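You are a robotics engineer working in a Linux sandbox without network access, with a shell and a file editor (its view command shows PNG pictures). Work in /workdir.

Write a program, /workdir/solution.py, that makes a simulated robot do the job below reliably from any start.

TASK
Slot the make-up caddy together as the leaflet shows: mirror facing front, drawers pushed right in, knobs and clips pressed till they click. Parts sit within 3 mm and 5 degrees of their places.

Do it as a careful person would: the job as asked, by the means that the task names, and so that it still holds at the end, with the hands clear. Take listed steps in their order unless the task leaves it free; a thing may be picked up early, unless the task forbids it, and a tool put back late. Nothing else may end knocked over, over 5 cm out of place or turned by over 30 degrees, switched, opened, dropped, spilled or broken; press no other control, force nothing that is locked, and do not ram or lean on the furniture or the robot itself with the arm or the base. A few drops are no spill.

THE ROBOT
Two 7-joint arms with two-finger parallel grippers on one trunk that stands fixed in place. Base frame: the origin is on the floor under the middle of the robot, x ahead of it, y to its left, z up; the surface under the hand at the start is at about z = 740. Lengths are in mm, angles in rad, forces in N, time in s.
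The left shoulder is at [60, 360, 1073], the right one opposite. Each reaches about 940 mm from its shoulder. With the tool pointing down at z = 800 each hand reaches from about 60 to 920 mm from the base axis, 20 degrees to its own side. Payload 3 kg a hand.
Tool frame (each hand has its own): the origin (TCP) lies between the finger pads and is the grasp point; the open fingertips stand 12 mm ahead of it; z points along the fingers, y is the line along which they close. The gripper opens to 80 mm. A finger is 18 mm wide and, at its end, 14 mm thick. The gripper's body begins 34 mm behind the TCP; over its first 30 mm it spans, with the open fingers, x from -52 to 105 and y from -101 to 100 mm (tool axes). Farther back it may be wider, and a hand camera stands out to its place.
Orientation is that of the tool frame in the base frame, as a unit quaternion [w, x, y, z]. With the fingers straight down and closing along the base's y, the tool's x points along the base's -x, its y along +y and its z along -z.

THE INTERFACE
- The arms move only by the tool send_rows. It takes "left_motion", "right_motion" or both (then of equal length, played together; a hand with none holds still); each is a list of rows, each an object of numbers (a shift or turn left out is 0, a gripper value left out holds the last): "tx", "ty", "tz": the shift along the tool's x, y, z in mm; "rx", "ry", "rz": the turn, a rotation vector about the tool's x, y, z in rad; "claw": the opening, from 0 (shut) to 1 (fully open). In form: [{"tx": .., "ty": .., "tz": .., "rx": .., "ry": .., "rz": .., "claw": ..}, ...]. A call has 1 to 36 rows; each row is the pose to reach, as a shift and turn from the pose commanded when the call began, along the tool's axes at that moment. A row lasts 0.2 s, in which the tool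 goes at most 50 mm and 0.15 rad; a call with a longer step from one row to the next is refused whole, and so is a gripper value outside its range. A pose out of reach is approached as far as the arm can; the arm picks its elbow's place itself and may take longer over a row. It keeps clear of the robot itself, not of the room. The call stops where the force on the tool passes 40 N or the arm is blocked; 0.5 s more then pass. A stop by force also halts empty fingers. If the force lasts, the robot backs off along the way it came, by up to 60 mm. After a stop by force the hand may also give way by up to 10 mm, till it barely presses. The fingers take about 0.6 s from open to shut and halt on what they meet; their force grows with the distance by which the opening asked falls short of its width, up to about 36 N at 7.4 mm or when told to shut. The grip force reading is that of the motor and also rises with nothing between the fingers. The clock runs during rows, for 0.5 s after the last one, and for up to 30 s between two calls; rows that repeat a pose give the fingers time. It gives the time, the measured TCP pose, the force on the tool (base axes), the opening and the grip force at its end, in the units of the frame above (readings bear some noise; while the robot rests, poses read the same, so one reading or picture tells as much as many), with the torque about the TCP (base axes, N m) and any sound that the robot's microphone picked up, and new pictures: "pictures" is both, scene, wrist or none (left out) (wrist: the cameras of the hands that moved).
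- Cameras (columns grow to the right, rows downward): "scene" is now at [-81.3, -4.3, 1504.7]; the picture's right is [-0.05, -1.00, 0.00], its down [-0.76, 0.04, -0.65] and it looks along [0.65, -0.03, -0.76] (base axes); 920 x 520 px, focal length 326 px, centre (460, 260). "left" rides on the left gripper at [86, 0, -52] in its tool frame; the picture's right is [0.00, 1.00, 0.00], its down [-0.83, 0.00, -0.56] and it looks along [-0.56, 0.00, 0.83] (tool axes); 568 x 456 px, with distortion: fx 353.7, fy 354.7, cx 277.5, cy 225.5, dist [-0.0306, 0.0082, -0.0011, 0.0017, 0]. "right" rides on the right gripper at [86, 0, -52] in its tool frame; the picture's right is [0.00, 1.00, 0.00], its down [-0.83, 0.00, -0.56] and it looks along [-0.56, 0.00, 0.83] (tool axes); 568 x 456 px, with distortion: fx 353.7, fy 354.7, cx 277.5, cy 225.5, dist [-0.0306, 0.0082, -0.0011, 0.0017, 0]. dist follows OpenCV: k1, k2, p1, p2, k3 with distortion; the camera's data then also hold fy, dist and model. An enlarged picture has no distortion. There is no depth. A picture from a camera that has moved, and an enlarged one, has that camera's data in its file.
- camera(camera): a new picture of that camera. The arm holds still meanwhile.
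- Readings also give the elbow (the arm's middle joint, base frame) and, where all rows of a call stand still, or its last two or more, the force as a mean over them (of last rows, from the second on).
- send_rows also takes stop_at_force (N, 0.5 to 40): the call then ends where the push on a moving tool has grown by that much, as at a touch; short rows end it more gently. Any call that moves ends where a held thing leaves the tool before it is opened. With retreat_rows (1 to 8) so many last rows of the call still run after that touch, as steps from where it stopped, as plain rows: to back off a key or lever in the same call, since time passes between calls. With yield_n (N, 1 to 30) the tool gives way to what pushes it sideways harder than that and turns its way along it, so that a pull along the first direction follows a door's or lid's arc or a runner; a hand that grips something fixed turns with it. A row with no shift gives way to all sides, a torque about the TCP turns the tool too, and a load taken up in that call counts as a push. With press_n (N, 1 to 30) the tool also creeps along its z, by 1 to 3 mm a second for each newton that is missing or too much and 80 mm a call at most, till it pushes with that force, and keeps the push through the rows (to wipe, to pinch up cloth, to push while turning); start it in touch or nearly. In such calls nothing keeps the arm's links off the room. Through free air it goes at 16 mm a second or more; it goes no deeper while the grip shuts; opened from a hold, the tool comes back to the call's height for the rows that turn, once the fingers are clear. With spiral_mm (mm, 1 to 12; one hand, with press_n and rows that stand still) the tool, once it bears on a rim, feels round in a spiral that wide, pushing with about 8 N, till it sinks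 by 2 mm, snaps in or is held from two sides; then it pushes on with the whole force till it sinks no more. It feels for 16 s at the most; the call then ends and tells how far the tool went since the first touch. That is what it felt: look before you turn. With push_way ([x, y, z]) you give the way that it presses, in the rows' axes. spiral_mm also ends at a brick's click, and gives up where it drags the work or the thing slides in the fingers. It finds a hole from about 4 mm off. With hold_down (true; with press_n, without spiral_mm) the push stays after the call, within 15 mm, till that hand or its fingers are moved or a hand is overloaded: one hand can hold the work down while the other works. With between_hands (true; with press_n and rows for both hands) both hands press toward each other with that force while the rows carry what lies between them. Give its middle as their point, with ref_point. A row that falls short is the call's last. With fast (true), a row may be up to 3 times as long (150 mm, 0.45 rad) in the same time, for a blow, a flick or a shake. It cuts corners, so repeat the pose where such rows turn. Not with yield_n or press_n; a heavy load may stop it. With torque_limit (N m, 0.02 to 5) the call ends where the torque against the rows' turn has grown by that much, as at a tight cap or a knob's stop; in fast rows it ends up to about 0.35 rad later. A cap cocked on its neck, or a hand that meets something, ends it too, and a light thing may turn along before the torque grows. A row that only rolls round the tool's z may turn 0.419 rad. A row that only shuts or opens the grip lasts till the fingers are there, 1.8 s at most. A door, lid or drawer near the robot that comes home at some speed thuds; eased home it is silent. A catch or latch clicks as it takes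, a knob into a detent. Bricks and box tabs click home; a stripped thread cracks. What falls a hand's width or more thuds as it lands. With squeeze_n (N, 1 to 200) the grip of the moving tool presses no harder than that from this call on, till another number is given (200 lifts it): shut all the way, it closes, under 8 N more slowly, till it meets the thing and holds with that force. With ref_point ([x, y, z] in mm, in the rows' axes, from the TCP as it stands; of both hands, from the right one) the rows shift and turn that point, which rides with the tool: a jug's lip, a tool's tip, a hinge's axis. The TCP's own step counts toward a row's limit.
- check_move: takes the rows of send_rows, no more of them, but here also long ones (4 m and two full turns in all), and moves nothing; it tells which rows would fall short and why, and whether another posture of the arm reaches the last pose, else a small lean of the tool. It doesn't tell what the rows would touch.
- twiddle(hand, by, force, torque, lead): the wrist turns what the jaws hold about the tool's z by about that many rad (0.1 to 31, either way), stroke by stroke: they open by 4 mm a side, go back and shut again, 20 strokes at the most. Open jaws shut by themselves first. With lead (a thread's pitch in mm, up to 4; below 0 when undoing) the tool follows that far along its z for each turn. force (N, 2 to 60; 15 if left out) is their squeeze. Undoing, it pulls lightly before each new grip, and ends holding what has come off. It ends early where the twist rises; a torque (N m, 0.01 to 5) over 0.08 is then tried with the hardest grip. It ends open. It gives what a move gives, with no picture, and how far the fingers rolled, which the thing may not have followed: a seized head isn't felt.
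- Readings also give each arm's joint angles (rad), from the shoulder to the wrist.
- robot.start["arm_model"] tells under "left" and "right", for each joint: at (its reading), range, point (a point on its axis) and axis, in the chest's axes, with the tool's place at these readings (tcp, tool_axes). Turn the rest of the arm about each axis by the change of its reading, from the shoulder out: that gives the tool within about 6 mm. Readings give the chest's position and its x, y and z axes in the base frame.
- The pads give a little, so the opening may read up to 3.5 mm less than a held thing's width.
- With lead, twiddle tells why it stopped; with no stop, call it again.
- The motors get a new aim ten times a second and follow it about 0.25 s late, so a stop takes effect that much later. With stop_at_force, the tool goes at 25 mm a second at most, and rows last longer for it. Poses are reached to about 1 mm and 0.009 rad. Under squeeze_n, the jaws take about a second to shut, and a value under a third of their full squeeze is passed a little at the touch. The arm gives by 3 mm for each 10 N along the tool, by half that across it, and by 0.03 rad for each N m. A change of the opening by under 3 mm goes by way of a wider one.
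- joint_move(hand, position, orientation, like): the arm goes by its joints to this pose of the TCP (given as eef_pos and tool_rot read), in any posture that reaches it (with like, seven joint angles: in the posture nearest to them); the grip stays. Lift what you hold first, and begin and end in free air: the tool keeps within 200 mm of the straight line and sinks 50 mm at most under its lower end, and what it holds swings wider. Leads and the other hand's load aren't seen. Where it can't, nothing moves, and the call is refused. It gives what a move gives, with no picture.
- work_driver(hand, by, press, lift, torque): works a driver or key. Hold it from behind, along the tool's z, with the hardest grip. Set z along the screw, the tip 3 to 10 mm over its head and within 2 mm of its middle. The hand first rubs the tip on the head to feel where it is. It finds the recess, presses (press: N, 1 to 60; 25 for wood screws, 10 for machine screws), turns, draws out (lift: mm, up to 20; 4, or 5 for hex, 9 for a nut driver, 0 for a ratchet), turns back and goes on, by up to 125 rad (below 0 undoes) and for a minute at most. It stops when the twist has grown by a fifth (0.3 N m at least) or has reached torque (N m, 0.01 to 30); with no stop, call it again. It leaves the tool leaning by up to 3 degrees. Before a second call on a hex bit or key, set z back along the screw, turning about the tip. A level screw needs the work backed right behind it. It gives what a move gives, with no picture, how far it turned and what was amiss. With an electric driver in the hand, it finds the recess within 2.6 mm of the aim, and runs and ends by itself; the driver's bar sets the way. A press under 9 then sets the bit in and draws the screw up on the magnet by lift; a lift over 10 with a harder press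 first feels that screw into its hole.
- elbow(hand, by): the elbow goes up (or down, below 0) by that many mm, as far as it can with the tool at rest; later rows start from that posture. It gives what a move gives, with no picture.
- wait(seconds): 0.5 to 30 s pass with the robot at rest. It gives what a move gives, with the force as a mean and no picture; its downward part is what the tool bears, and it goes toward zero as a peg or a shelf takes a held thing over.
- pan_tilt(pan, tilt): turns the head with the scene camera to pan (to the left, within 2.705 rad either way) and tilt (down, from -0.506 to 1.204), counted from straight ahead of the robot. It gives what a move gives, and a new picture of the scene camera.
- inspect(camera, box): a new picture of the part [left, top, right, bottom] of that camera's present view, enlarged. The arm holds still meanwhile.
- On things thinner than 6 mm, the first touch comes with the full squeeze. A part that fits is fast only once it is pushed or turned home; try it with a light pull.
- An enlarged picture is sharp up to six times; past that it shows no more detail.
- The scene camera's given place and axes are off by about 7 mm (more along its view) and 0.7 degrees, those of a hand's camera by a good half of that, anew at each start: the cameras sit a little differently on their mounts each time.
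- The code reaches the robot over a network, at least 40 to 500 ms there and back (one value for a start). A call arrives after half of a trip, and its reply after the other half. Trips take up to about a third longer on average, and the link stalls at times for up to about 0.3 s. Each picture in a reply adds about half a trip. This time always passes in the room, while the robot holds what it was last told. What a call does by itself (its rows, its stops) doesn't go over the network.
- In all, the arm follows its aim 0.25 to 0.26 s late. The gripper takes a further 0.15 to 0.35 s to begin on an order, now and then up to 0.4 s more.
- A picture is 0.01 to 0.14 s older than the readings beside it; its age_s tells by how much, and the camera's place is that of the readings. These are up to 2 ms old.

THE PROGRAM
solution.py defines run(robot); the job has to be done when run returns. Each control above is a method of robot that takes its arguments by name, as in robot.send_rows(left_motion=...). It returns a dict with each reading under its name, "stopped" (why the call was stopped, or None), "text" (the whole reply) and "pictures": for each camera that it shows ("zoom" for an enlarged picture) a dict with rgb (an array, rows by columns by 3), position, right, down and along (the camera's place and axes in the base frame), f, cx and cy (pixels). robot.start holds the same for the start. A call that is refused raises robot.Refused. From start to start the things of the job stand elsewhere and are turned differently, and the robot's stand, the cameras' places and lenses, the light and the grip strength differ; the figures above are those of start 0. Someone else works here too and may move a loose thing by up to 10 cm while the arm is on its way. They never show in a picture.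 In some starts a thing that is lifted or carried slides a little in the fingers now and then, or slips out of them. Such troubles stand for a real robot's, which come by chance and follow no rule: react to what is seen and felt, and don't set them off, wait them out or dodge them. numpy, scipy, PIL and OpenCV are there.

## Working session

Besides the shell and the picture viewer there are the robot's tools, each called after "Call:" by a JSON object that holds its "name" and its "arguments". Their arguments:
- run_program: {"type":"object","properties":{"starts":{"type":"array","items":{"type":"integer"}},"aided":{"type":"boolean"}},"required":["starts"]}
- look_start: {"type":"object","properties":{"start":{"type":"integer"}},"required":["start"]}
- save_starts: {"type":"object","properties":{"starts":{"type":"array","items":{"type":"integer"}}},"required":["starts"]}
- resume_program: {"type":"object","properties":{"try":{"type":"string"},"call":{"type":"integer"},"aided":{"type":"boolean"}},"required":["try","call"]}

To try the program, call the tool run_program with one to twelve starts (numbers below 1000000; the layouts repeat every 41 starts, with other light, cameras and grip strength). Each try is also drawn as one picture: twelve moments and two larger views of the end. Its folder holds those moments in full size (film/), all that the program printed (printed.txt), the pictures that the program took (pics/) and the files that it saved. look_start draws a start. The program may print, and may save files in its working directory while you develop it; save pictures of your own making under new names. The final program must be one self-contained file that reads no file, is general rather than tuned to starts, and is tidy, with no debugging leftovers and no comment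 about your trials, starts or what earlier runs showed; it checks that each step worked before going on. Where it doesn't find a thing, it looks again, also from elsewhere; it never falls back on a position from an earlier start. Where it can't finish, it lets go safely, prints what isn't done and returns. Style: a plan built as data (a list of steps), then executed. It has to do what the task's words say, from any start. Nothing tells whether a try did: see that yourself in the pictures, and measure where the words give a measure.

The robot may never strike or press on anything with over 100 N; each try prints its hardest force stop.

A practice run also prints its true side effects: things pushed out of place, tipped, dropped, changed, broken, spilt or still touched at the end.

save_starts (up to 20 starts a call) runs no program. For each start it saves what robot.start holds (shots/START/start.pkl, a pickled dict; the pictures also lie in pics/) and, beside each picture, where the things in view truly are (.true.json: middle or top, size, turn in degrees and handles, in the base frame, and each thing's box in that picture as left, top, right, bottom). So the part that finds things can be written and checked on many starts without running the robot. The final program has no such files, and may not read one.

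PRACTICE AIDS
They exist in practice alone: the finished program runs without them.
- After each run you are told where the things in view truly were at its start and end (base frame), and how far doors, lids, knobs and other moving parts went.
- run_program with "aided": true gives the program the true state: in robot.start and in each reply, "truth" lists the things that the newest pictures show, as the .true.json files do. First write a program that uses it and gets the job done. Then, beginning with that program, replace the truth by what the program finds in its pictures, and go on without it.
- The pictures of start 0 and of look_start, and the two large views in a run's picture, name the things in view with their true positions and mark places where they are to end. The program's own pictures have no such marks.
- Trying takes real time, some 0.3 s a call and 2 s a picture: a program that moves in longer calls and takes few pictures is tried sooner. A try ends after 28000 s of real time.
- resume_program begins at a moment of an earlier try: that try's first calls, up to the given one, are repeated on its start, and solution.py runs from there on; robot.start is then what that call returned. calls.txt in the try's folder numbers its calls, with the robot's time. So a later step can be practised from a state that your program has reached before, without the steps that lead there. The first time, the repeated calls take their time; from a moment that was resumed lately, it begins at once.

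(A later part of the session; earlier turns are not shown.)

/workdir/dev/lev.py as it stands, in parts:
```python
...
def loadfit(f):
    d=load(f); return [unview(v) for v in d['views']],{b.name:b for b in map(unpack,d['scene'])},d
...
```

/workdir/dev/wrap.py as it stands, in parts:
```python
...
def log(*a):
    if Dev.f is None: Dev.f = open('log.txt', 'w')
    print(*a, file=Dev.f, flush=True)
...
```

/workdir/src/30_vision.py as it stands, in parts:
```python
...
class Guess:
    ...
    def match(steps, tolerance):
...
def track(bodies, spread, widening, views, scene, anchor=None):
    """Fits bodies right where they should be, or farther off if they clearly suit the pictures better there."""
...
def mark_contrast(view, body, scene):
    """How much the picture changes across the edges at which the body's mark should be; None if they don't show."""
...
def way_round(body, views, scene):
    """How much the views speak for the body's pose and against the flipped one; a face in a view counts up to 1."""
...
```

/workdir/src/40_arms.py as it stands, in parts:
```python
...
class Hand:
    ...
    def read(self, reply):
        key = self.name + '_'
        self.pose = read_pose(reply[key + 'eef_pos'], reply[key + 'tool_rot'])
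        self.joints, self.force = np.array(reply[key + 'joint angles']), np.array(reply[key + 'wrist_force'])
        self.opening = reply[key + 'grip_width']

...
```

```bash
cd /workdir && cat src/72_regrasp.py && sed -n 170,377p src/20_shapes.py
```

```text
# ---------------------------------------------------------------------- changing the grip on a part

@lru_cache
def all_grasps(shape):
    """Grasps from all round, between faces that lie across one of the shape's axes."""
    found = []
    for closing, tilt in itertools.product((frame(), frame(rz=90), frame(rx=90)), range(0, 360, 15)):
        axes = closing @ frame(ry=tilt)
        skin = place(inv(axes), shape.skin)
        skin = skin[np.argsort(skin[:, 1])]
        spots = spaced([skin[:, 0].min() - 8], [skin[:, 0].max() + 8], min(shape.size / 8, 8))[:, 0]
        for x, depth in itertools.product(spots, (4, 9, 16)):
            strip = skin[abs(skin[:, 0] - x) < 11]
            tip = strip[:, 2].min() + depth
            strip = strip[strip[:, 2] < tip + 1]
            for piece in np.split(strip, np.flatnonzero(np.diff(strip[:, 1]) > 22) + 1):
                low, high = piece[[0, -1], 1]
                touched = piece[(abs(piece[:, 0] - x) < 8) & (piece[:, 2] < tip - .5)]
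                one, other = (touched[abs(touched[:, 1] - side) < .5, ::2] for side in (low, high))
                facing = one[(np.linalg.norm(one[:, None] - other, axis=2) < 2.2).any(1)]
                if 3 < high - low < 75 and len(facing) > 3 and np.ptp(facing, axis=0).min() > 1.9:
                    pose = axes @ frame(x, (low + high) / 2, tip - 12)
                    cost = (15 / (2 + np.linalg.norm(np.ptp(facing, axis=0))) + (high - low > 68)
                            + np.linalg.norm(pose[:3, 3] - shape.middle) / 120)
                    found += [Grasp(pose @ frame(rz=spin), high - low, min(high - low + 12, FULL_OPENING), cost, 0, 0, 2.5)
                              for spin in (0, 180)]
    room = room_for(thinned(shape.skin, 300), inv(np.array([g.pose for g in found])),
                    [Body('hand', PALM_WITH_CAMERA, np.eye(4))], 5)
    return [grasp for grasp, space in zip(found, room) if space > 4]


def hand_room(grasps, pose, obstacles, within, back=0., shut=False):
    """For each grasp of a thing at that pose, how near the fingers come to the obstacles, and how near the palm."""
    tools = np.array([backed(pose @ frame(rz=grasp.turn) @ grasp.pose, back) for grasp in grasps])
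    fingers = tools[:, None] @ np.array([finger_poses(grasp.width if shut else grasp.opening) for grasp in grasps])
    return (room_for(thinned(FINGER.skin, 150), fingers.reshape(-1, 4, 4), obstacles, within).reshape(-1, 2).min(1),
            room_for(thinned(PALM_WITH_CAMERA.skin, 300), tools, obstacles, within))


def cheapest(grasps, most):
    """Some of the grasps, spread over all of them but mostly cheap ones."""
    order = np.argsort([grasp.cost for grasp in grasps] + np.random.default_rng(0).gumbel(size=len(grasps)) / 2)
    return [grasps[k] for k in order[:most]]


def roomy(grasps, pose, obstacles):
    """Those grasps of a thing at that pose that come from above and leave the hand clear of the obstacles."""
    grasps = [grasp for grasp in grasps if (pose @ grasp.pose)[2, 2] < -.2]
    room = np.min(hand_room(grasps, pose, obstacles, 2), 0) if grasps else []
    return [grasp for grasp, space in zip(grasps, room) if space > .7]


def beside(held, grasps):
    """Those of the grasps by which one hand can come and go while the other does so by held; tight ones cost more."""
    if not grasps:
        return []
    tool = frame(rz=held.turn) @ held.pose
    palm = [Body('hand', PALM_WITH_CAMERA, tool)]
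    fingers = [Body('finger', FINGER, backed(tool, back) @ finger)
               for opening, back in ((held.width, 0), (held.opening, 0), (held.opening, 25)) for finger in finger_poses(opening)]
    room = np.min(hand_room(grasps, np.eye(4), palm, 45), 0) - HAND_MARGIN
    for back, shut in ((0, True), (0, False), (25, False)):
        fingers_room, palm_room = hand_room(grasps, np.eye(4), fingers, 45, back, shut)
        room = np.min([room, fingers_room - FINGER_MARGIN, palm_room - HAND_MARGIN], 0)
    return [replace(grasp, cost=grasp.cost + 3 * np.exp(-space / 8)) for grasp, space in zip(grasps, room) if space > 0]


def leaving_free(grasps, wanted):
    """Those of the grasps that leave one of the wanted grasps free for the other hand."""
    found = {}
    for other in cheapest(wanted, 6):
        found = {**{id(grasp.pose): grasp for grasp in beside(other, grasps)}, **found}
    return list(found.values())


def meeting(bench, giver, grasps, later):
    """A pose for the giver in which the other hand can take its load over, and the grasp for that; or None."""
    taker, part, count = giver.other, giver.load, 4000
    dice = np.random.default_rng(int(giver.reply['clock']))
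    picks = dice.integers(len(grasps), size=count)
    spots = dice.uniform((380, -220, TABLE_LEVEL + 170), (620, 220, TABLE_LEVEL + 450), (count, 3))
    poses = twist(np.c_[spots, Rotation.random(count, random_state=dice).as_rotvec(degrees=True)]) @ frame(*-part.shape.middle)
    giving, taking = poses @ inv(part.local), poses @ np.array([frame(rz=g.turn) @ g.pose for g in grasps])[picks]
    costs = np.array([grasp.cost for grasp in grasps])[picks] + spots[:, 2] / 150
    inward = sum(tools[:, :3, 2] @ (.3, -.6 * hand.side, -.7) for hand, tools in ((giver, giving), (taker, taking)))
    some = np.argsort(costs / 8 - inward)[:400]
    postures, awkward = giver.arm.solve(giving[some])
    starts = backed(taking[some], 70)
    joints, awkward_too = taker.arm.solve(starts)
    cramped = taker.clearance(starts, joints, bench.obstacles(taker, [part]), 40) < 35
    costs = np.where(cramped, np.inf, costs[some] + awkward + awkward_too)
    failures = np.zeros(len(grasps))
    for k in np.argsort(costs)[:np.isfinite(costs).sum()]:
        pose, pick = giving[some[k]], picks[some[k]]
        away = np.array([[pose, backed(pose, 70)]])
        (joints,), (awkward,) = giver.arm.follow(away, postures[k:k + 1])
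        if failures[pick] > max(2, 25 / len(grasps)) or failures.sum() > 50 or np.isinf(awkward[1]) or (
                giver.clearance(away[0], joints, bench.obstacles(giver), 40).min() < 30):
            continue
        with giver.pretending(pose, postures[k]):
            start = backed(taking[some[k]], 70)
            if best_grasp(bench, taker, part, [grasps[pick]], later or [part.pose])[0] > AWKWARD * 2 and (
                    bench.free_way(taker, start, taker.arm.solve(start)[0][0])):
                return pose, grasps[pick]
        failures[pick] += 1
    return None


def hand_over(bench, job):
    """Passes a part to the other hand, which takes it as its job wants or else so that the first hand can.
    Tells whether there was a way to."""
    part = bench[job.part]
    giver, taker = part.parent, part.parent.other
    held = replace(giver.grasp, pose=inv(part.local), turn=0)
    wanted = [grasp for grasp in job.grasps if not grasp.lean]

    def choices():
        if taker.name in job.hands:
            yield beside(held, wanted), job.path(bench['base'].pose)
        free = beside(held, cheapest(all_grasps(part.shape), 600))
        yield leaving_free(free, wanted) if giver.name in job.hands else free, None

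    bench.park(taker)
    for grasps, later in choices():
        found = grasps and meeting(bench, giver, grasps, later)
        if found:
            bench.travel(giver, found[0])
            with giver.reserved():
                grip(bench, taker, part, [found[1]], later or [part.pose])
            let_go(giver, taker)
            return True
    return False


def handles(bench, part):
    """Grasps that have room as a part lies."""
    return roomy(all_grasps(part.shape), part.pose, bench.obstacles(bench.left, [part]))


def pick_up(bench, job):
    """Takes a part that lies awkwardly by any grasp, best by one that leaves the job's grasps free for the other hand.
    Tells whether there was such a grasp."""
    part = bench[job.part]
    grasps = cheapest(handles(bench, part), 200)
    handy = leaving_free(grasps, [grasp for grasp in job.grasps if not grasp.lean])
    choices = [(hand, grasps, 0) for hand in bench.hands] + [
        (hand, handy, 4) for hand in bench.hands if hand.other.name in job.hands]
    ratings = [best_grasp(bench, hand, part, grasps, [part.pose])[0] + bonus for hand, grasps, bonus in choices]
    if np.isinf(max(ratings)):
        return False
    hand, grasps, _ = choices[np.argmax(ratings)]
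    take(bench, hand, part, grasps, [part.pose])
    return True
    """Which of the edges don't show, since one of the solids carries one of their faces on."""
    def filled(one, other):
        points = edges[:, :3] + .6 * (one * edges[:, 6:9] + other * edges[:, 9:12])
        return np.any([np.zeros(len(edges))] + [solid.distance(place(solid.back, points)) < 0 for solid in solids], 0)
    return (filled(1, -1) | filled(-1, 1)) & ~filled(1, 1)


class Shape:
    """The solids that make up one rigid thing. rests are the poses in which it lies over a spot on the table.
    flip is the axis about which half a turn changes nothing but the place of its mark, if it has one.
    A face counts as marked if it shows more than the given contrast."""

    def __init__(self, colour, solids, rests=(), mark=None, flip=None, contrast=.25, step=4.):
        self.colour, self.solids, self.rests, self.mark, self.contrast = colour, solids, rests, mark, contrast
        corners = np.vstack([place(s.pose, list(itertools.product(*zip(s.low, s.high)))) for s in solids])
        self.low, self.high = corners.min(0), corners.max(0)
        self.middle, self.size = (self.low + self.high) / 2, np.linalg.norm(self.high - self.low)
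        self.flip = frame(*self.middle, **{'r' + flip: 180}) @ frame(*-self.middle) if flip else np.eye(4)
        self.edges, self.skin = np.zeros((0, 14)), None
        if step:
            self.skin = np.vstack([place(s.pose, s.skin(step)) for s in solids])
        if colour:
            tables = [] if mark is None else [mark]
            for solid in solids:
                table = np.array(solid.edges())
                table[:, :12] = (table[:, :12].reshape(-1, 4, 3) @ solid.pose[:3, :3].T).reshape(-1, 12)
                table[:, :3] += solid.pose[:3, 3]
                tables.append(table[~flush(table, [other for other in solids if other is not solid])])
            self.edges = np.vstack(tables)

    def standing(self, attitude):
        """The pose, turned as that one is, in which the shape stands on the level z = 0 over the origin."""
        turned = frame(*-place(attitude, self.middle)) @ attitude
        return raised(turned, -place(turned, self.skin)[:, 2].min())

    def nearness(self, points, within):
        """The distance from each point to the shape, capped at within."""
        result = np.full(len(points), float(within))
        near = np.flatnonzero(((points > self.low - within) & (points < self.high + within)).all(1))
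        for solid in self.solids if len(near) else ():
            result[near] = np.minimum(result[near], solid.distance(place(solid.back, points[near])))
        return result

    def screening(self, points, eye):
        """How far before each point an eye at that place meets the shape; 0 where it sees the point."""
        result = np.zeros(len(points))
        for solid in self.solids:
            start = place(solid.back, points)
            way = unit(place(solid.back, eye) - start) + 1e-9
            a, b = (solid.low - start) / way, (solid.high - start) / way
            enter = np.maximum(np.minimum(a, b).max(1), 0)
            leave = np.minimum(np.maximum(a, b).min(1), np.linalg.norm(place(solid.back, eye) - start, axis=1))
            crossing = np.flatnonzero(leave > enter + .3)
            for cross in (crossing[k:k + 1000] for k in range(0, len(crossing), 1000)):
                along = enter[cross, None] + (leave - enter)[cross, None] * np.linspace(.02, .98, 24)
                depth = solid.distance(start[cross, None] + along[..., None] * way[cross, None])
                result[cross] = np.maximum(result[cross], (along * (depth < -.2)).max(1))
        return result


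class Body:
    """A shape somewhere in the room, by itself or riding on a parent."""

    def __init__(self, name, shape, pose=None, parent=None):
        self.name, self.shape, self.parent, self.local = name, shape, parent, pose
        self.last_seen, self.clicked, self.seated = None, False, False

    @property
    def pose(self):
        return self.local if self.parent is None else self.parent.pose @ self.local

    @pose.setter
    def pose(self, pose):
        self.local = pose if self.parent is None else inv(self.parent.pose) @ pose

    @property
    def known(self):
        return self.local is not None and getattr(self.parent, 'known', True)

    @property
    def middle(self):
        return place(self.pose, self.shape.middle)

    @property
    def points(self):
        return place(self.pose, thinned(self.shape.skin, 400))

    def ride_on(self, parent):
        pose, self.parent = self.pose, parent
        self.pose = pose

    def lose(self):
        if self.known:
            self.last_seen = self.pose
        self.parent = self.local = None


def room_for(points, poses, obstacles, within):
    """How near the points, carried to each of the poses, come to the obstacles, up to within."""
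    reach = np.linalg.norm(points, axis=1).max() + within
    result = np.full(len(poses), float(within))
    for body in obstacles:
        local = inv(body.pose) @ poses
        near = np.flatnonzero(body.shape.nearness(local[:, :3, 3], reach) < reach)
        if len(near):
            found = body.shape.nearness(place(local[near], points).reshape(-1, 3), within)
            result[near] = np.minimum(result[near], found.reshape(len(near), -1).min(1))
    return result


# ---------------------------------------------------------------------- the kit

def tab(x0, x1):
    return [(x0, 0), (x0, -5), (x0 + 1.5, -7.5), (x1 - 1.5, -7.5), (x1, -5), (x1, 0)]


def notch(x, mouth, end, half=2.9):
    """A notch with a flared mouth, as met on the way anticlockwise round a board."""
    s = 1 if end < mouth else -1
    side = [(half + 2, mouth), (half, mouth - 4 * s), (half, end)]
    return [(x + s * dx, z) for dx, z in side] + [(x - s * dx, z) for dx, z in side[::-1]]


FLAT = [frame(z=2.5, rx=90), frame(z=2.5, rx=-90)]      # how a board lies


def post_wall(rail_side):
    outline = [(-58, 0), *tab(-36, 24), (58, 0), (58, 87), (56, 89), *notch(47, 89, 42), (33.6, 89),
               (29.8, 125), (29.8, 159), (28.3, 160.5), *notch(20, 160.5, 138), (11.3, 160.5), (9.8, 159),
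               (9.8, 125), (6, 89), (-24, 89), (-24, 93.5), (-25.5, 95.8), (-42.5, 95.8), (-44, 93.5),
               (-44, 89), (-56, 89), (-58, 87)]
    rail = block(-50, 42, *sorted([2.5 * rail_side, 7.5 * rail_side]), 38.8, 43.8)
    return Shape('white', [board(outline), rail], FLAT)


def pocket_board(top_line, notch_top):
    return Shape('pink', [board([(-36, 0), *tab(-26, 14), *notch(26, 0, notch_top), (36, 0), *top_line])], FLAT)


def arch(half, shoulder, top):
    return [(half * np.cos(a), shoulder + (top - shoulder) * np.sin(a)) for a in np.linspace(0, np.pi, 17)]


ARROW = [(10, -15), (-10, -15), (-10, -33), (-25, -33), (0, -55), (25, -33), (10, -33)]
BASE = Shape('white', [block(-126, 126, -64, 64, -12, 0)], [frame(z=12)], marking(ARROW, 0), 'z')
RIGHT_POST_WALL, LEFT_POST_WALL = post_wall(1), post_wall(-1)
SIDE_WALL = Shape('white', [board([
    (-58, 0), *tab(-36, 24), (58, 0), (58, 80), (55, 84), *notch(47, 84, 41.5), (35, 84), (25, 80.5),
    (4.9, 67), *notch(0, 66, 31.5)[1:-1], (-4.9, 64), (-20, 58),
    (-41.1, 48), *notch(-46, 46, 21.5)[1:-1], (-50.9, 45), (-55, 45), (-58, 42)])], FLAT)
BACK_BOARD = Shape('pink', [board([
    (-123.5, 0), *[p for x in (-113.5, -48.5, 48.5, 113.5) for p in notch(x, 0, 42.5)],
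    (123.5, 0), (123.5, 81), (120.5, 84), (-120.5, 84), (-123.5, 81)])], FLAT)
DIVIDER = pocket_board([(36, 61), (33, 64), (-36, 64)], 32.4)
POCKET_FRONT = pocket_board([(36, 41), (33, 44), (9.5, 44), (1, 37), (-13.5, 37), (-21.5, 44), (-36, 44)], 22.4)
SHELF = Shape('pink', [Prism(rectangle(-45.5, 45.5, -47.5, 47.5), 0, 5,
                             [rounded(8, 33, -22, 22, 3), rounded(-33, -8, -22, 22, 3)])],
              [frame(z=16), frame()], flip='y')
WINDOW_BOARD = Shape('white', [Prism(
    [(-60, -50.75), (60, -50.75), (60, 11), (45.5, 11), (45.5, 50.75), (-45.5, 50.75), (-45.5, 11), (-60, 11)], 0, 5,
    [rounded(-27, 27, -29, 31, 3), rectangle(45.7, 51.3, -37.3, -16.7), rectangle(-51.3, -45.7, -37.3, -16.7)])],
    [frame(z=16), frame()], flip='y')
DRAWER = Shape('purple', [Prism(rectangle(-45, 45, -50, 50), 0, 37, [rectangle(-41.5, 41.5, -45, 46.5)]),
                          block(-41.5, 41.5, -45, 46.5, 0, 3)],
               [frame(), frame(z=37, rx=180), frame(z=45, ry=90), frame(z=50, rx=90)],
               marking(rectangle(-3, 3, 15.5, 21.5), 50, UPRIGHT), 'z')
MIRROR = Shape('purple', [board([
    (-42.3, 7), (-35.3, 0), (35.3, 0), (42.3, 7), (42.3, 26), (56, 26), (56, 38), (42.3, 38),
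    *arch(42.3, 46, 74), (-42.3, 38), (-56, 38), (-56, 26), (-42.3, 26)])],
    FLAT, marking([(-36, 16.5), (36, 16.5), *arch(36, 45, 67)], 3, UPRIGHT), 'z')
KNOB_ON_ITS_SIDE = frame(z=6.5, ry=88)
KNOB = Shape('brass', [Turned([(1.3, -6), (2.2, -4.5), (2.2, 0), (6, 0), (6, 1), (3, 1.2), (3, 6.5), (7, 9),
                               (7, 14.5), (5.5, 16)])], [frame(z=22), frame(z=16, rx=180), KNOB_ON_ITS_SIDE], step=2)
CLIP = Shape('brass', [block(-12.5, 12.5, -5, 5, 0, 12.5)], [frame(), frame(z=5, rx=90)],
             marking(rectangle(-10.3, 10.3, -2.8, 2.8), 0, frame(rx=180)), 'x', contrast=.8, step=2)
CUP_MOUTH = rounded(-21.7, 21.7, -16.7, 16.7, 4)
CUP = Shape('teal', [Prism(rounded(-24, 24, -19, 19, 6), 1.5, 99.5), Prism(rounded(-21, 21, -16, 16, 3), 0, 1.5)],
            [frame(), frame(z=19, rx=90), frame(z=24, ry=90)], marking(CUP_MOUTH, 99.5), 'x')
CUP_BERTH = Shape(None, [block(-36, 36, -31, 31, 0, 112)], step=0)      # the cup tips easily


def rack(length, width):
    return Shape('brown', [block(-length / 2, length / 2, -width / 2, width / 2, 0, 22)], step=8)


STAND = Shape('brown', [block(-54, 54, -123, 123, 0, 3)], step=8)

# The racks are screwed down together. Their frame lies on the table under the back board,
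# with x away from the robot. Each rack is listed with the parts that stand in it.
RACKS = [
    ('wall rack', rack(134, 160), frame(-215, 250), [
        ('right post wall', RIGHT_POST_WALL, frame(0, -63, 13.5)), ('left post wall', LEFT_POST_WALL, frame(0, -21, 13.5)),
        ('right side wall', SIDE_WALL, frame(0, 21, 13.5)), ('left side wall', SIDE_WALL, frame(0, 63, 13.5))]),
    ('pocket rack', rack(126, 194), frame(-47, 267), [
        ('right pocket front', POCKET_FRONT, frame(-45, -48, 13.5, rz=-90)),
        ('left pocket front', POCKET_FRONT, frame(-45, 48, 13.5, rz=90)),
        ('right divider', DIVIDER, frame(0, -48, 13.5, rz=-90)), ('left divider', DIVIDER, frame(0, 48, 13.5, rz=90)),
        ('mirror', MIRROR, frame(44, 0, 6, rz=-90))]),
    ('back rack', rack(80, 270), frame(-22, 0), [('back board', BACK_BOARD, frame(22, 0, 6, rz=-90))]),
    ('stand', STAND, frame(-67, -284), [])]

# What the hands keep away from, in the racks' frame.
SURROUNDINGS = [
    ('table', block(-580, 400, -490, 1500, -60, 0)),
    ('room wall', block(-900, 600, -700, -478, -700, 1200)),
    ('leaflet', Prism([(24, 0), (400, 0), (400, 260), (173, 260)], -1200, 260, pose=UPRIGHT)),
    ('other things', block(-330, 400, 545, 1500, 0, 90))]
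WORK_AREA = (-575, 20), (-485, 520)
```

```bash
cd /workdir && cat > dev/t30.py <<'E'
import sys
src=open('/workdir/dev/lev.py').read().split("if __name__")[0]
exec(src)
import re
for lg in sorted(glob.glob(f'/workdir/runs/{sys.argv[1]}*/log.txt')):
    d0=lg[:-8]; lines=open(lg).read().split('\n')
    for i,l in enumerate(lines):
        m=re.match(r'  (f\d+) .*track (\w+ clip|cup|mirror|\w+ drawer) .* sup ([\d.]+)',l)
        if not m or 'sight: mates' not in lines[i+1]: continue
        views,sc,d=loadfit(f'{d0}/{m.group(1)}.pkl')
        part=sc[m.group(2)]; _,spread,anchor=d['guesses'][0]; scene=[b for b in sc.values() if b]
        s=track([part],spread,(4,1,4,1,4,1),views,scene,anchor)
        L=part.local; cs=[]
        for P in (L,L@part.shape.flip):
            part.local=P; cs.append([None if c is None else round(float(c),2) for c in (mark_contrast(v,part,scene) for v in views)])
        part.local=L
        print(d0.split('/')[-1],m.group(1),m.group(2),f'{s:.2f} score {way_round(part,views,scene):.2f}',cs,flush=True)
E
time python dev/t30.py 027 2>&1 | cut -c5-
```

```text
start14 f134 lower drawer 0.83 score 0.00 [[None, None], [None, None]]
start14 f136 lower drawer 0.82 score 0.00 [[None, None], [None, None]]
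start14 f149 lower drawer 0.84 score 0.00 [[None, None], [None, None]]
start14 f151 lower drawer 0.82 score 0.00 [[None, None], [None, None]]
start14 f160 upper drawer 0.86 score 1.00 [[0.89, None], [None, None]]
start14 f162 upper drawer 0.87 score 1.00 [[0.8, None], [None, None]]
start14 f192 mirror 0.78 score 0.77 [[None, 0.44], [None, None]]
start14 f194 mirror 0.78 score 1.00 [[None, 0.58], [None, None]]
start14 f199 right clip 0.67 score 0.39 [[None, None, None], [0.49, None, None]]
start14 f201 right clip 0.68 score 0.80 [[None, None, None], [0.93, 0.38, 0.46]]
start14 f209 left clip 0.72 score 1.84 [[None, None, None], [0.2, 0.33, 0.39]]
start14 f211 left clip 0.78 score 1.19 [[None, None, None], [0.11, 0.7, 0.65]]
start14 f216 cup 0.72 score 1.00 [[1.27, None], [None, None]]
start14 f218 cup 0.88 score 1.00 [[1.29, None], [None, None]]
start15 f146 lower drawer 0.88 score 0.00 [[None, None], [None, None]]
start15 f148 lower drawer 0.86 score 0.00 [[None, None], [None, None]]
start15 f158 upper drawer 0.86 score 0.00 [[None, None], [None, None]]
start15 f160 upper drawer 0.86 score 0.00 [[None, None], [None, None]]
start15 f182 mirror 0.81 score 0.54 [[None, 0.38], [None, None]]
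start15 f184 mirror 0.79 score 0.43 [[None, 0.36], [None, None]]
start15 f193 right clip 0.74 score 1.30 [[None, None, None], [0.16, 0.6, 0.59]]
start15 f195 right clip 0.74 score 1.82 [[None, None, None], [0.13, 0.47, 0.34]]
start15 f200 left clip 0.90 score 1.80 [[None, None, None], [0.32, 0.25, 0.39]]
start15 f202 left clip 0.63 score 2.11 [[None, None, None], [0.17, 0.22, 0.31]]
start15 f207 cup 0.60 score 1.00 [[1.49, None], [None, None]]
start15 f209 cup 0.83 score 1.00 [[1.31, None], [None, None]]
start16 f137 lower drawer 0.95 score 0.00 [[None, None], [None, None]]
start16 f139 lower drawer 0.95 score 0.00 [[None, None], [None, None]]
start16 f146 upper drawer 0.87 score 0.00 [[None, None], [None, None]]
start16 f148 upper drawer 0.87 score 0.00 [[None, None], [None, None]]
start16 f170 mirror 0.85 score 0.87 [[None, 0.47], [None, None]]
start16 f172 mirror 0.84 score 1.00 [[None, 0.52], [None, None]]
start16 f177 right clip 0.73 score 0.79 [[None, None, None], [0.17, None, None]]
start16 f179 right clip 0.73 score 1.24 [[None, None, None], [0.2, 0.6, 0.62]]
start16 f192 left clip 0.77 score 0.35 [[None, None, None], [0.52, None, None]]
start16 f194 left clip 0.71 score 0.68 [[None, None, None], [0.26, None, None]]
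start16 f199 cup 0.78 score 1.00 [[1.52, None], [None, None]]
start16 f201 cup 0.88 score 1.00 [[1.32, None], [None, None]]
start17 f149 lower drawer 0.85 score 0.00 [[None, None], [None, None]]
start17 f151 lower drawer 0.81 score 0.00 [[None, None], [None, None]]
start17 f165 upper drawer 0.87 score 0.00 [[None, None], [None, None]]
start17 f167 upper drawer 0.86 score 0.00 [[None, None], [None, None]]
start17 f189 mirror 0.82 score 0.77 [[None, 0.44], [None, None]]
start17 f191 mirror 0.74 score 0.85 [[None, 0.46], [None, None]]
start17 f196 right clip 0.74 score 1.22 [[None, None, None], [0.16, 0.64, 0.62]]
start17 f198 right clip 0.77 score 1.81 [[None, None, None], [0.11, 0.5, 0.35]]
start17 f203 left clip 0.71 score 0.88 [[None, None, None], [None, 0.34, 0.55]]
start17 f205 left clip 0.83 score 0.77 [[None, None, None], [None, 0.43, 0.55]]
start17 f210 cup 0.71 score 1.00 [[1.24, None], [None, None]]
start17 f212 cup 0.82 score 1.00 [[1.26, None], [None, None]]
start18 f136 lower drawer 0.87 score 0.00 [[None, None], [None, None]]
start18 f138 lower drawer 0.86 score 0.00 [[None, None], [None, None]]
start18 f147 upper drawer 0.93 score 1.00 [[0.89, None], [None, None]]
start18 f149 upper drawer 0.94 score 1.00 [[0.94, None], [None, None]]
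start18 f171 mirror 0.80 score 0.81 [[None, 0.45], [None, None]]
start18 f173 mirror 0.81 score 1.00 [[None, 0.52], [None, None]]
start18 f175 mirror 0.71 score 1.00 [[None, 0.57], [None, None]]
start18 f177 mirror 0.66 score 1.00 [[None, 0.55], [None, None]]
start18 f182 mirror 0.86 score 0.79 [[None, 0.45], [None, None]]
start18 f184 mirror 0.83 score 1.00 [[None, 0.53], [None, None]]
start18 f189 right clip 0.58 score 1.41 [[None, None, None], [0.37, 0.5, 0.4]]
start18 f191 right clip 0.86 score 1.77 [[None, None, None], [0.19, 0.37, 0.41]]
start18 f200 left clip 0.68 score 2.20 [[None, None, None], [0.21, 0.19, 0.25]]
start18 f202 left clip 0.76 score 2.07 [[None, None, None], [0.41, 0.17, 0.17]]
start18 f207 cup 0.59 score 1.00 [[1.49, None], [None, None]]
start18 f209 cup 0.88 score 1.00 [[1.44, None], [None, None]]
start19 f138 lower drawer 0.93 score 0.00 [[None, None], [None, None]]
start19 f140 lower drawer 0.86 score 0.00 [[None, None], [None, None]]
start19 f149 upper drawer 0.88 score 0.90 [[None, None], [None, 0.03]]
start19 f151 upper drawer 0.85 score 0.00 [[None, None], [None, None]]
start19 f180 right clip 0.74 score 1.64 [[None, None, None], [0.22, 0.48, 0.38]]
start19 f182 right clip 0.75 score 2.20 [[None, None, None], [0.16, 0.24, 0.24]]
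start19 f187 left clip 0.66 score 1.91 [[None, None, None], [0.2, 0.34, 0.33]]
start19 f189 left clip 0.82 score 1.23 [[None, None, None], [0.16, 0.65, 0.61]]
start19 f194 cup 0.66 score 1.00 [[1.53, None], [None, None]]
start19 f196 cup 0.79 score 1.00 [[1.39, None], [None, None]]
start20 f138 lower drawer 0.91 score 0.00 [[None, None], [None, None]]
start20 f140 lower drawer 0.93 score 0.00 [[None, None], [None, None]]
start20 f147 upper drawer 0.93 score 1.00 [[0.73, None], [None, None]]
start20 f149 upper drawer 0.90 score 1.00 [[0.82, None], [None, None]]
start20 f182 mirror 0.84 score 0.57 [[None, 0.39], [None, None]]
start20 f184 mirror 0.77 score 0.80 [[None, 0.45], [None, None]]
start20 f189 right clip 0.78 score 0.82 [[None, None, None], [0.15, None, None]]
start20 f191 right clip 0.74 score 1.58 [[None, None, None], [0.1, 0.45, 0.59]]
start20 f196 left clip 0.68 score 2.03 [[None, None, None], [0.15, 0.33, 0.3]]
start20 f198 left clip 0.71 score 1.32 [[None, None, None], [0.15, 0.54, 0.66]]
start20 f203 cup 0.63 score 1.00 [[1.43, None], [None, None]]
start20 f205 cup 0.83 score 1.00 [[1.41, None], [None, None]]
start21 f136 lower drawer 0.88 score 0.00 [[None, None], [None, None]]
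start21 f138 lower drawer 0.80 score 0.00 [[None, None], [None, None]]
start21 f145 upper drawer 0.97 score 1.00 [[0.88, None], [None, None]]
start21 f147 upper drawer 0.98 score 1.00 [[0.83, None], [None, None]]
start21 f169 mirror 0.86 score 0.46 [[None, 0.36], [None, None]]
start21 f171 mirror 0.83 score 0.72 [[None, 0.43], [None, None]]
start21 f183 right clip 0.68 score 0.80 [[None, None, None], [0.16, None, None]]
start21 f185 right clip 0.75 score 1.41 [[None, None, None], [0.16, 0.44, 0.68]]
start21 f190 left clip 0.72 score 0.08 [[None, None, None], [0.74, None, None]]
start21 f192 left clip 0.76 score 0.53 [[None, None, None], [0.75, 0.58, 0.64]]
start21 f197 cup 0.76 score 1.00 [[1.58, None], [None, None]]
start21 f199 cup 0.83 score 1.00 [[1.51, None], [None, None]]
start22 f145 lower drawer 0.90 score 0.00 [[None, None], [None, None]]
start22 f147 lower drawer 0.83 score 0.00 [[None, None], [None, None]]
start22 f161 upper drawer 0.87 score 0.95 [[None, None], [None, 0.01]]
start22 f163 upper drawer 0.86 score 0.00 [[None, None], [None, None]]
start22 f185 mirror 0.82 score 0.47 [[None, 0.37], [None, None]]
start22 f187 mirror 0.80 score 0.50 [[None, 0.38], [None, None]]
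start22 f192 right clip 0.71 score 1.27 [[None, None, None], [0.55, 0.43, 0.41]]
start22 f194 right clip 0.76 score 2.23 [[None, None, None], [0.15, 0.22, 0.25]]
start22 f206 left clip 0.71 score 0.13 [[None, None, None], [0.7, None, None]]
start22 f208 left clip 0.78 score 0.21 [[None, None, None], [0.63, 0.81, 0.8]]
start22 f213 cup 0.84 score 1.00 [[1.25, None], [None, None]]
start22 f215 cup 0.85 score 1.00 [[1.23, None], [None, None]]
start23 f144 lower drawer 0.88 score 0.00 [[None, None], [None, None]]
start23 f146 lower drawer 0.90 score 0.00 [[None, None], [None, None]]
start23 f153 upper drawer 0.88 score 0.00 [[None, None], [None, None]]
start23 f155 upper drawer 0.86 score 0.00 [[None, None], [None, None]]
start23 f188 mirror 0.80 score 0.32 [[None, 0.33], [None, None]]
start23 f190 mirror 0.69 score 0.48 [[None, 0.37], [None, None]]
start23 f195 right clip 0.73 score 0.83 [[None, None, None], [None, 0.46, 0.47]]
start23 f197 right clip 0.74 score 1.11 [[None, None, None], [None, 0.39, 0.33]]
start23 f202 left clip 0.73 score 1.00 [[None, None, None], [0.62, 0.43, 0.55]]
start23 f204 left clip 0.74 score 0.83 [[None, None, None], [0.83, 0.39, 0.51]]
start23 f209 cup 0.61 score 1.00 [[1.47, None], [None, None]]
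start23 f211 cup 0.81 score 1.00 [[1.39, None], [None, None]]
real	0m38.779s
user	0m40.943s
sys	0m2.781s
```

```bash
cd /workdir && cat src/77_room.py
```

```text
# ---------------------------------------------------------------------- making room

ALL_ROUND = range(0, 360, 15)
TURNS = (0, 45, -45, 90, -90, 135, -135, 180)
KNOB_GRASPS = (grips([(0, 0, 14)], (54, 35), 14, yaw=90, back=6, turns=ALL_ROUND)
               + grips([(0, 0, 13)], (66, 56, 80), 14, yaw=90, back=9, turns=(90, 270)))
CLIP_GRASPS = grips([(0, 0, 16)], (0, 15, -15, 30, -30), 25, yaw=90, turns=(0, 180))
FRONT_LANE = Shape(None, [block(-90, 90, -230, -64, -12, 50)], step=0)      # where the drawers are lined up
REAR_LANE = Shape(None, [block(-100, 100, 64, 250, 50, 100)], step=0)       # where a hand backs the caddy

FITTINGS = (KNOB, CLIP, CUP)
MOVABLE = (*FITTINGS, DRAWER)


def loose_things(bench):
    return [body for body in bench.scene if body.shape in MOVABLE and not body.parent]


def upset(shape, pose):
    """Whether a thing has to be turned over before it can be set in."""
    return pose[2, 2] < (-.9 if shape is KNOB else .9)


def ways_to_move(bench, thing):
    """Grasps for moving a loose thing, each set with its pose over a spot as it is let go, and as it then lies."""
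    spot, level = frame(*thing.middle[:2], min(thing.points[:, 2])), bench.racks[2, 3]
    if upset(thing.shape, thing.pose) and thing.shape is KNOB:
        yield (grips([(0, 0, .5)], (145, 135, 157), 12, yaw=90, back=8, turns=ALL_ROUND),
               frame(z=8, rx=108) @ frame(z=-14.5), frame(y=14.5, z=6.5, ry=88, rz=-90))
    elif upset(thing.shape, thing.pose):
        possible = handles(bench, thing)
        for rest in map(thing.shape.standing, (np.eye(4), frame(rx=90), frame(rx=-90))):
            if rest[2, 2] > thing.pose[2, 2] + .1:
                yield cheapest(roomy(possible, raised(spot @ rest, level - spot[2, 3]), bench.surroundings[:1]), 40), rest, rest
        return
    if thing.shape is CUP:
        grasps = grips([(0, 0, 96)], (0, 20, -20), 38) + grips([(0, 0, 96)], (0, 20, -20), 48, yaw=90)
    elif thing.shape is DRAWER:
        grasps = (grips([(43.25, 0, 31), (-43.25, 0, 31)], (0, 20, -20), 3.5, yaw=90)
                  + grips([(0, 48.25, 31)], (0, 20, -20), 3.5))
    else:
        grasps = []
        for yaw in range(0, 180, 15):
            width = np.ptp(place(inv(spot @ frame(rz=yaw)), thing.points)[:, 1])
            height = max(np.ptp(thing.points[:, 2]) * (thing.pose[2, 3] > level + 20), 15)
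            spots = [place(frame(rz=yaw), (aside, 0, height)) for aside in (0, 3, -3)]
            for grasp in grips(spots, (0, 15, -15, 30, -30), width, yaw):
                pose = raised(grasp.pose, 5 * np.linalg.norm(grasp.pose[:2, 2]))
                grasps.append(replace(grasp, pose=inv(thing.pose) @ spot @ pose, cost=grasp.cost + width / 8 - 1.5,
                                      leeway=width - 8))
    yield grasps, inv(spot) @ thing.pose, inv(spot) @ thing.pose


def merit(bench, job, part=None):
    """How well the job's part, or a twin of it, can be taken and set in as things stand, and by which hand."""
    part, path = part or bench[job.part], job.path(bench['base'].pose)
    loose = [body for body in loose_things(bench) if body.name != part.name]
    if part.shape is DRAWER and room_for(part.shape.skin, np.array(path[:2]), loose, 5).min() < 4:
        return -np.inf, ''
    return max((best_grasp(bench, getattr(bench, hand), part, job.grasps, path)[0], hand) for hand in job.hands)


def finished(bench, site):
    """The bench as it will be with the boards and drawers in the caddy at the site."""
    future = bench.imagined({'base': site})
    future.things.update({name: Body(name, bench[name].shape, job.home, future['base'])
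                          for name, job in bench.jobs.items() if bench[name].shape not in FITTINGS})
    return future


def free_spots(bench, hand, thing, site):
    """Places on the table that suit the hand and have room all round, the best first."""
    others = [body for body in {*bench.scene, *finished(bench, site).scene} if body.name != thing.name]
    others += [Body('lane', lane, site) for lane in (FRONT_LANE, REAR_LANE)[:1 + (thing.shape is CUP)]]
    spots = twist([(x, hand.side * y, bench.racks[2, 3], 0, 0, 0) for x in range(390, 740, 20) for y in range(40, 400, 20)])
    spots = spots[bench.work_area(spots[:, :3, 3] + [-60, hand.side * (60 if hand.side > 0 else 130), 0])]
    room = np.minimum(room_for(np.array([[0, 0, 8.]]), spots, others, 200) - thing.shape.size / 2 + 75,
                      room_for(np.array([[0, 0, 80.]]), spots, others, 200))
    wish = (450, hand.side * (300 if hand.name in bench.jobs[thing.name].hands else 100))
    cost = np.linalg.norm(spots[:, :2, 3] - wish, axis=1) + 8 * np.maximum(115 - room, 0)
    for _ in range(4):
        spot = spots[cost.argmin()]
        yield spot
        cost[np.linalg.norm(spots[:, :3, 3] - spot[:3, 3], axis=1) < 60] = np.inf


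def moves(bench, thing, site):
    """Ways to put a loose thing elsewhere: hand, grasps, its pose as it is let go and as it then lies."""
    hands = sorted(bench.hands, key=lambda hand: hand.name not in bench.jobs[thing.name].hands)
    for (grasps, *poses), hand in itertools.product(ways_to_move(bench, thing), hands):
        taking = best_grasp(bench, hand, thing, grasps, [thing.pose])[0]
        if np.isfinite(taking):
            for spot, turn in itertools.product(free_spots(bench, hand, thing, site), TURNS):
                goal, lying = (spot @ frame(rz=turn) @ pose for pose in poses)
                if best_grasp(bench, hand, thing, grasps, [raised(goal, 40), goal])[0] > min(taking - 1, -4):
                    yield hand, grasps, goal, lying


def set_aside(bench, thing, site, job=None):
    """Puts a loose thing where it is good to take, and out of the way of the caddy and of that job.
    Tells whether there was a way to."""
    future, best = finished(bench, site), None
    for hand, grasps, goal, lying in moves(bench, thing, site):
        if job and job.part != thing.name and np.isinf(merit(bench.imagined({thing.name: lying}), job)[0]):
            continue
        if merit(future.imagined({thing.name: lying}), bench.jobs[thing.name])[0] > AWKWARD:
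            best = hand, grasps, goal
            break
        if not best and np.any(np.greater(gap(goal, thing.pose), 70)):
            best = hand, grasps, goal
        if best and upset(thing.shape, lying):
            break
    if best:
        hand, grasps, goal = best
        take(bench, hand, thing, grasps, [raised(goal, 40), goal])
        put_down(bench, hand, goal)
    return bool(best)


def put_down(bench, hand, goal):
    """Puts the load on the table, and looks how it has come to lie."""
    thing, tool = hand.load, goal @ inv(hand.load.local)
    bench.travel(hand, raised(tool, 40))
    hand.line(raised(tool, 15))
    hand.line(tool, pace=2, stop_at_force=4)
    let_go(hand, None)
    bench.examine(thing, thing.pose)
    if not thing.known:
        bench.locate([thing], goal[:3, 3], 120)


def lay_down(bench, hand):
    """Puts the load on a free spot: in a pose of rest if the grip allows, or else as near to one as it can."""
    part = hand.load
    spots = [spot @ frame(rz=turn) for spot in free_spots(bench, hand, part, bench['base'].pose) for turn in TURNS]
    for attitude in [*part.shape.rests, *(frame(rx=roll) @ DOWN @ part.local for roll in (45, -45, 0))]:
        goals = np.array(spots) @ part.shape.standing(attitude)
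        tools = goals @ inv(part.local)
        joints, awkward = hand.arm.solve(tools)
        awkward[hand.clearance(raised(tools, 1.5), joints, bench.obstacles(hand), 3, hand.grasp.opening) < 1.2] = np.inf
        if np.isfinite(awkward).any():
            return put_down(bench, hand, goals[awkward.argmin()])
    raise Trouble(f'there is no place to lay the {part.name} down')


def clear_site(bench, turned):
    """Sets aside what lies on the caddy's site, or could not be taken from beside the finished caddy."""
    site = bench['base'].pose if turned else choose_site(bench, movable=MOVABLE)
    for thing in loose_things(bench):
        near = room_for(BASE_RIM, site[None], [thing], 80)[0] < (75 if thing.shape is CUP else 20)
        near |= turned and REAR_LANE.nearness(place(inv(site), thing.points), 20).min() < 20
        small = thing.shape in (KNOB, CLIP) and thing.middle[2] < bench.racks[2, 3] + 20
        if near or small and merit(finished(bench, site), bench.jobs[thing.name])[0] < AWKWARD:
            set_aside(bench, thing, site)


def make_room(bench, job):
    """Sees to it that the job's part can be taken as the job wants, and returns the hand for that, or None.
    Of loose parts that are alike, the one that is best to take gets the job's name."""
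    part = bench[job.part]
    for attempt in range(4):
        loose = sorted(loose_things(bench), key=lambda body: np.linalg.norm(body.middle - part.middle))
        twins = [body for body in loose if body.shape is part.shape] if part in loose else [part]
        (rating, hand), best = max(((merit(bench, job, twin), twin) for twin in twins), key=lambda rated: rated[0])
        if np.isfinite(rating):
            part.local, best.local = best.local, part.local
            if rating > AWKWARD or attempt or part not in loose or not set_aside(bench, part, bench['base'].pose):
                return getattr(bench, hand)
            continue
        in_the_way = (body for body in loose if body is part or np.isfinite(merit(bench.imagined({body.name: None}), job)[0]))
        if not any(set_aside(bench, body, bench['base'].pose, job) for body in in_the_way):
            break
    return None


def open_way(bench, part):
    """Shifts on a free way by which a lying part gets into the open, the best first."""
    others = [body for body in bench.obstacles(bench.left, [part]) if body.name != 'table']
    points, level = part.points - part.middle, bench.racks[2, 3]
    rated = []
    for turn in range(0, 360, 15):
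        shifts = np.arange(0, 165, 5)[:, None] * frame(rz=turn)[:3, 0]
        poses = twist(np.c_[part.middle + shifts, 0 * shifts])
        room = room_for(points + [0, 0, 2], poses, others, 3)
        blocked = (room < min(room[0], 1) - .7) | ~bench.work_area(poses[:, :3, 3] - [part.shape.size / 2 + 30, 0, 0])
        poses[:, 2, 3] = level
        space = (room_for(thinned(points, 60) * [1, 1, 0] + [0, 0, 8], poses, others, 45)
                 + room_for(np.array([[0, 0, 70.]]), poses, others, 130) / 3)
        score = (space - np.linalg.norm(shifts, axis=1) / 8)[:np.argmax([*blocked[1:], True]) + 1]
        if score.argmax() > 3:
            rated.append((score.max(), turn, shifts[score.argmax()]))
    return [shift for *_, shift in sorted(rated, reverse=True)]


def drag(bench, part):
    """Drags a part into the open with the fingertips. Tells whether there was a way to."""
    points, middle = part.points, part.middle
    tops = points[~hidden_from(middle + [0, 0, 5000], points + [0, 0, .5], [b for b in bench.scene if b.parent not in bench.hands])]
    tops = tops[np.argsort(np.linalg.norm((tops - middle)[:, :2], axis=1) - 2 * tops[:, 2])][:60:10]
    touching = [replace(touch, pose=inv(part.pose) @ touch.pose)
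                for yaw in range(0, 180, 30) for touch in touches(tops, (0, 20, -20, 40, -40), yaw)]
    for shift in open_way(bench, part)[:8]:
        later = [part.pose, *between(part.pose, shifted(part.pose, shift), 15)]
        rating, hand = max(((best_grasp(bench, hand, part, touching, later)[0], hand) for hand in bench.hands if not hand.load),
                           key=lambda rated: rated[0])
        if np.isfinite(rating):
            down = np.array([0, 0, -1.])
            touch = reach_for(bench, hand, part, touching, down, later[-1])
            hand.line(shifted(part.pose @ touch, 5 * down), pace=1, stop_at_force=2)
            hand.line(shifted(hand.pose, shift), pace=5, press_n=4, push_way=(down @ hand.pose[:3, :3]).tolist())
            draw_back(hand, down)
            bench.locate([part], middle + shift, 120)
            return True
    return False


def free_up(bench, part):
    """Makes room for the fingers round a part: takes a loose thing away from it, or drags it into the open."""
    near = [body for body in loose_things(bench) if body is not part
            and np.linalg.norm(body.middle - part.middle) < part.shape.size / 2 + 130]
    blocking = [body for body in near if body.shape is CUP or handles(bench.imagined({body.name: None}), part)]
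    site = bench['base'].pose
    if not (any(set_aside(bench, body, site) for body in blocking) or drag(bench, part)
            or any(set_aside(bench, body, site) for body in near)):
        raise Lasting(f'the {part.name} lies where the fingers do not get at it')


def fetch(bench, job):
    """Gets the job's part into a hand that holds it as the job wants, and returns that hand."""
    part = bench[job.part]
    for _ in range(10):
        hand = part.parent
        if hand not in bench.hands:
            hand = make_room(bench, job)
            if hand:
                take(bench, hand, part, job.grasps, job.path(bench['base'].pose))
            elif not pick_up(bench, job):
                free_up(bench, part)
        elif hand.name in job.hands and any(hand.grasp.pose is grasp.pose for grasp in job.grasps):
            return hand
        elif not hand_over(bench, job):
            lay_down(bench, hand)
            break
    raise Trouble(f'the {part.name} is not held as it has to be')
```

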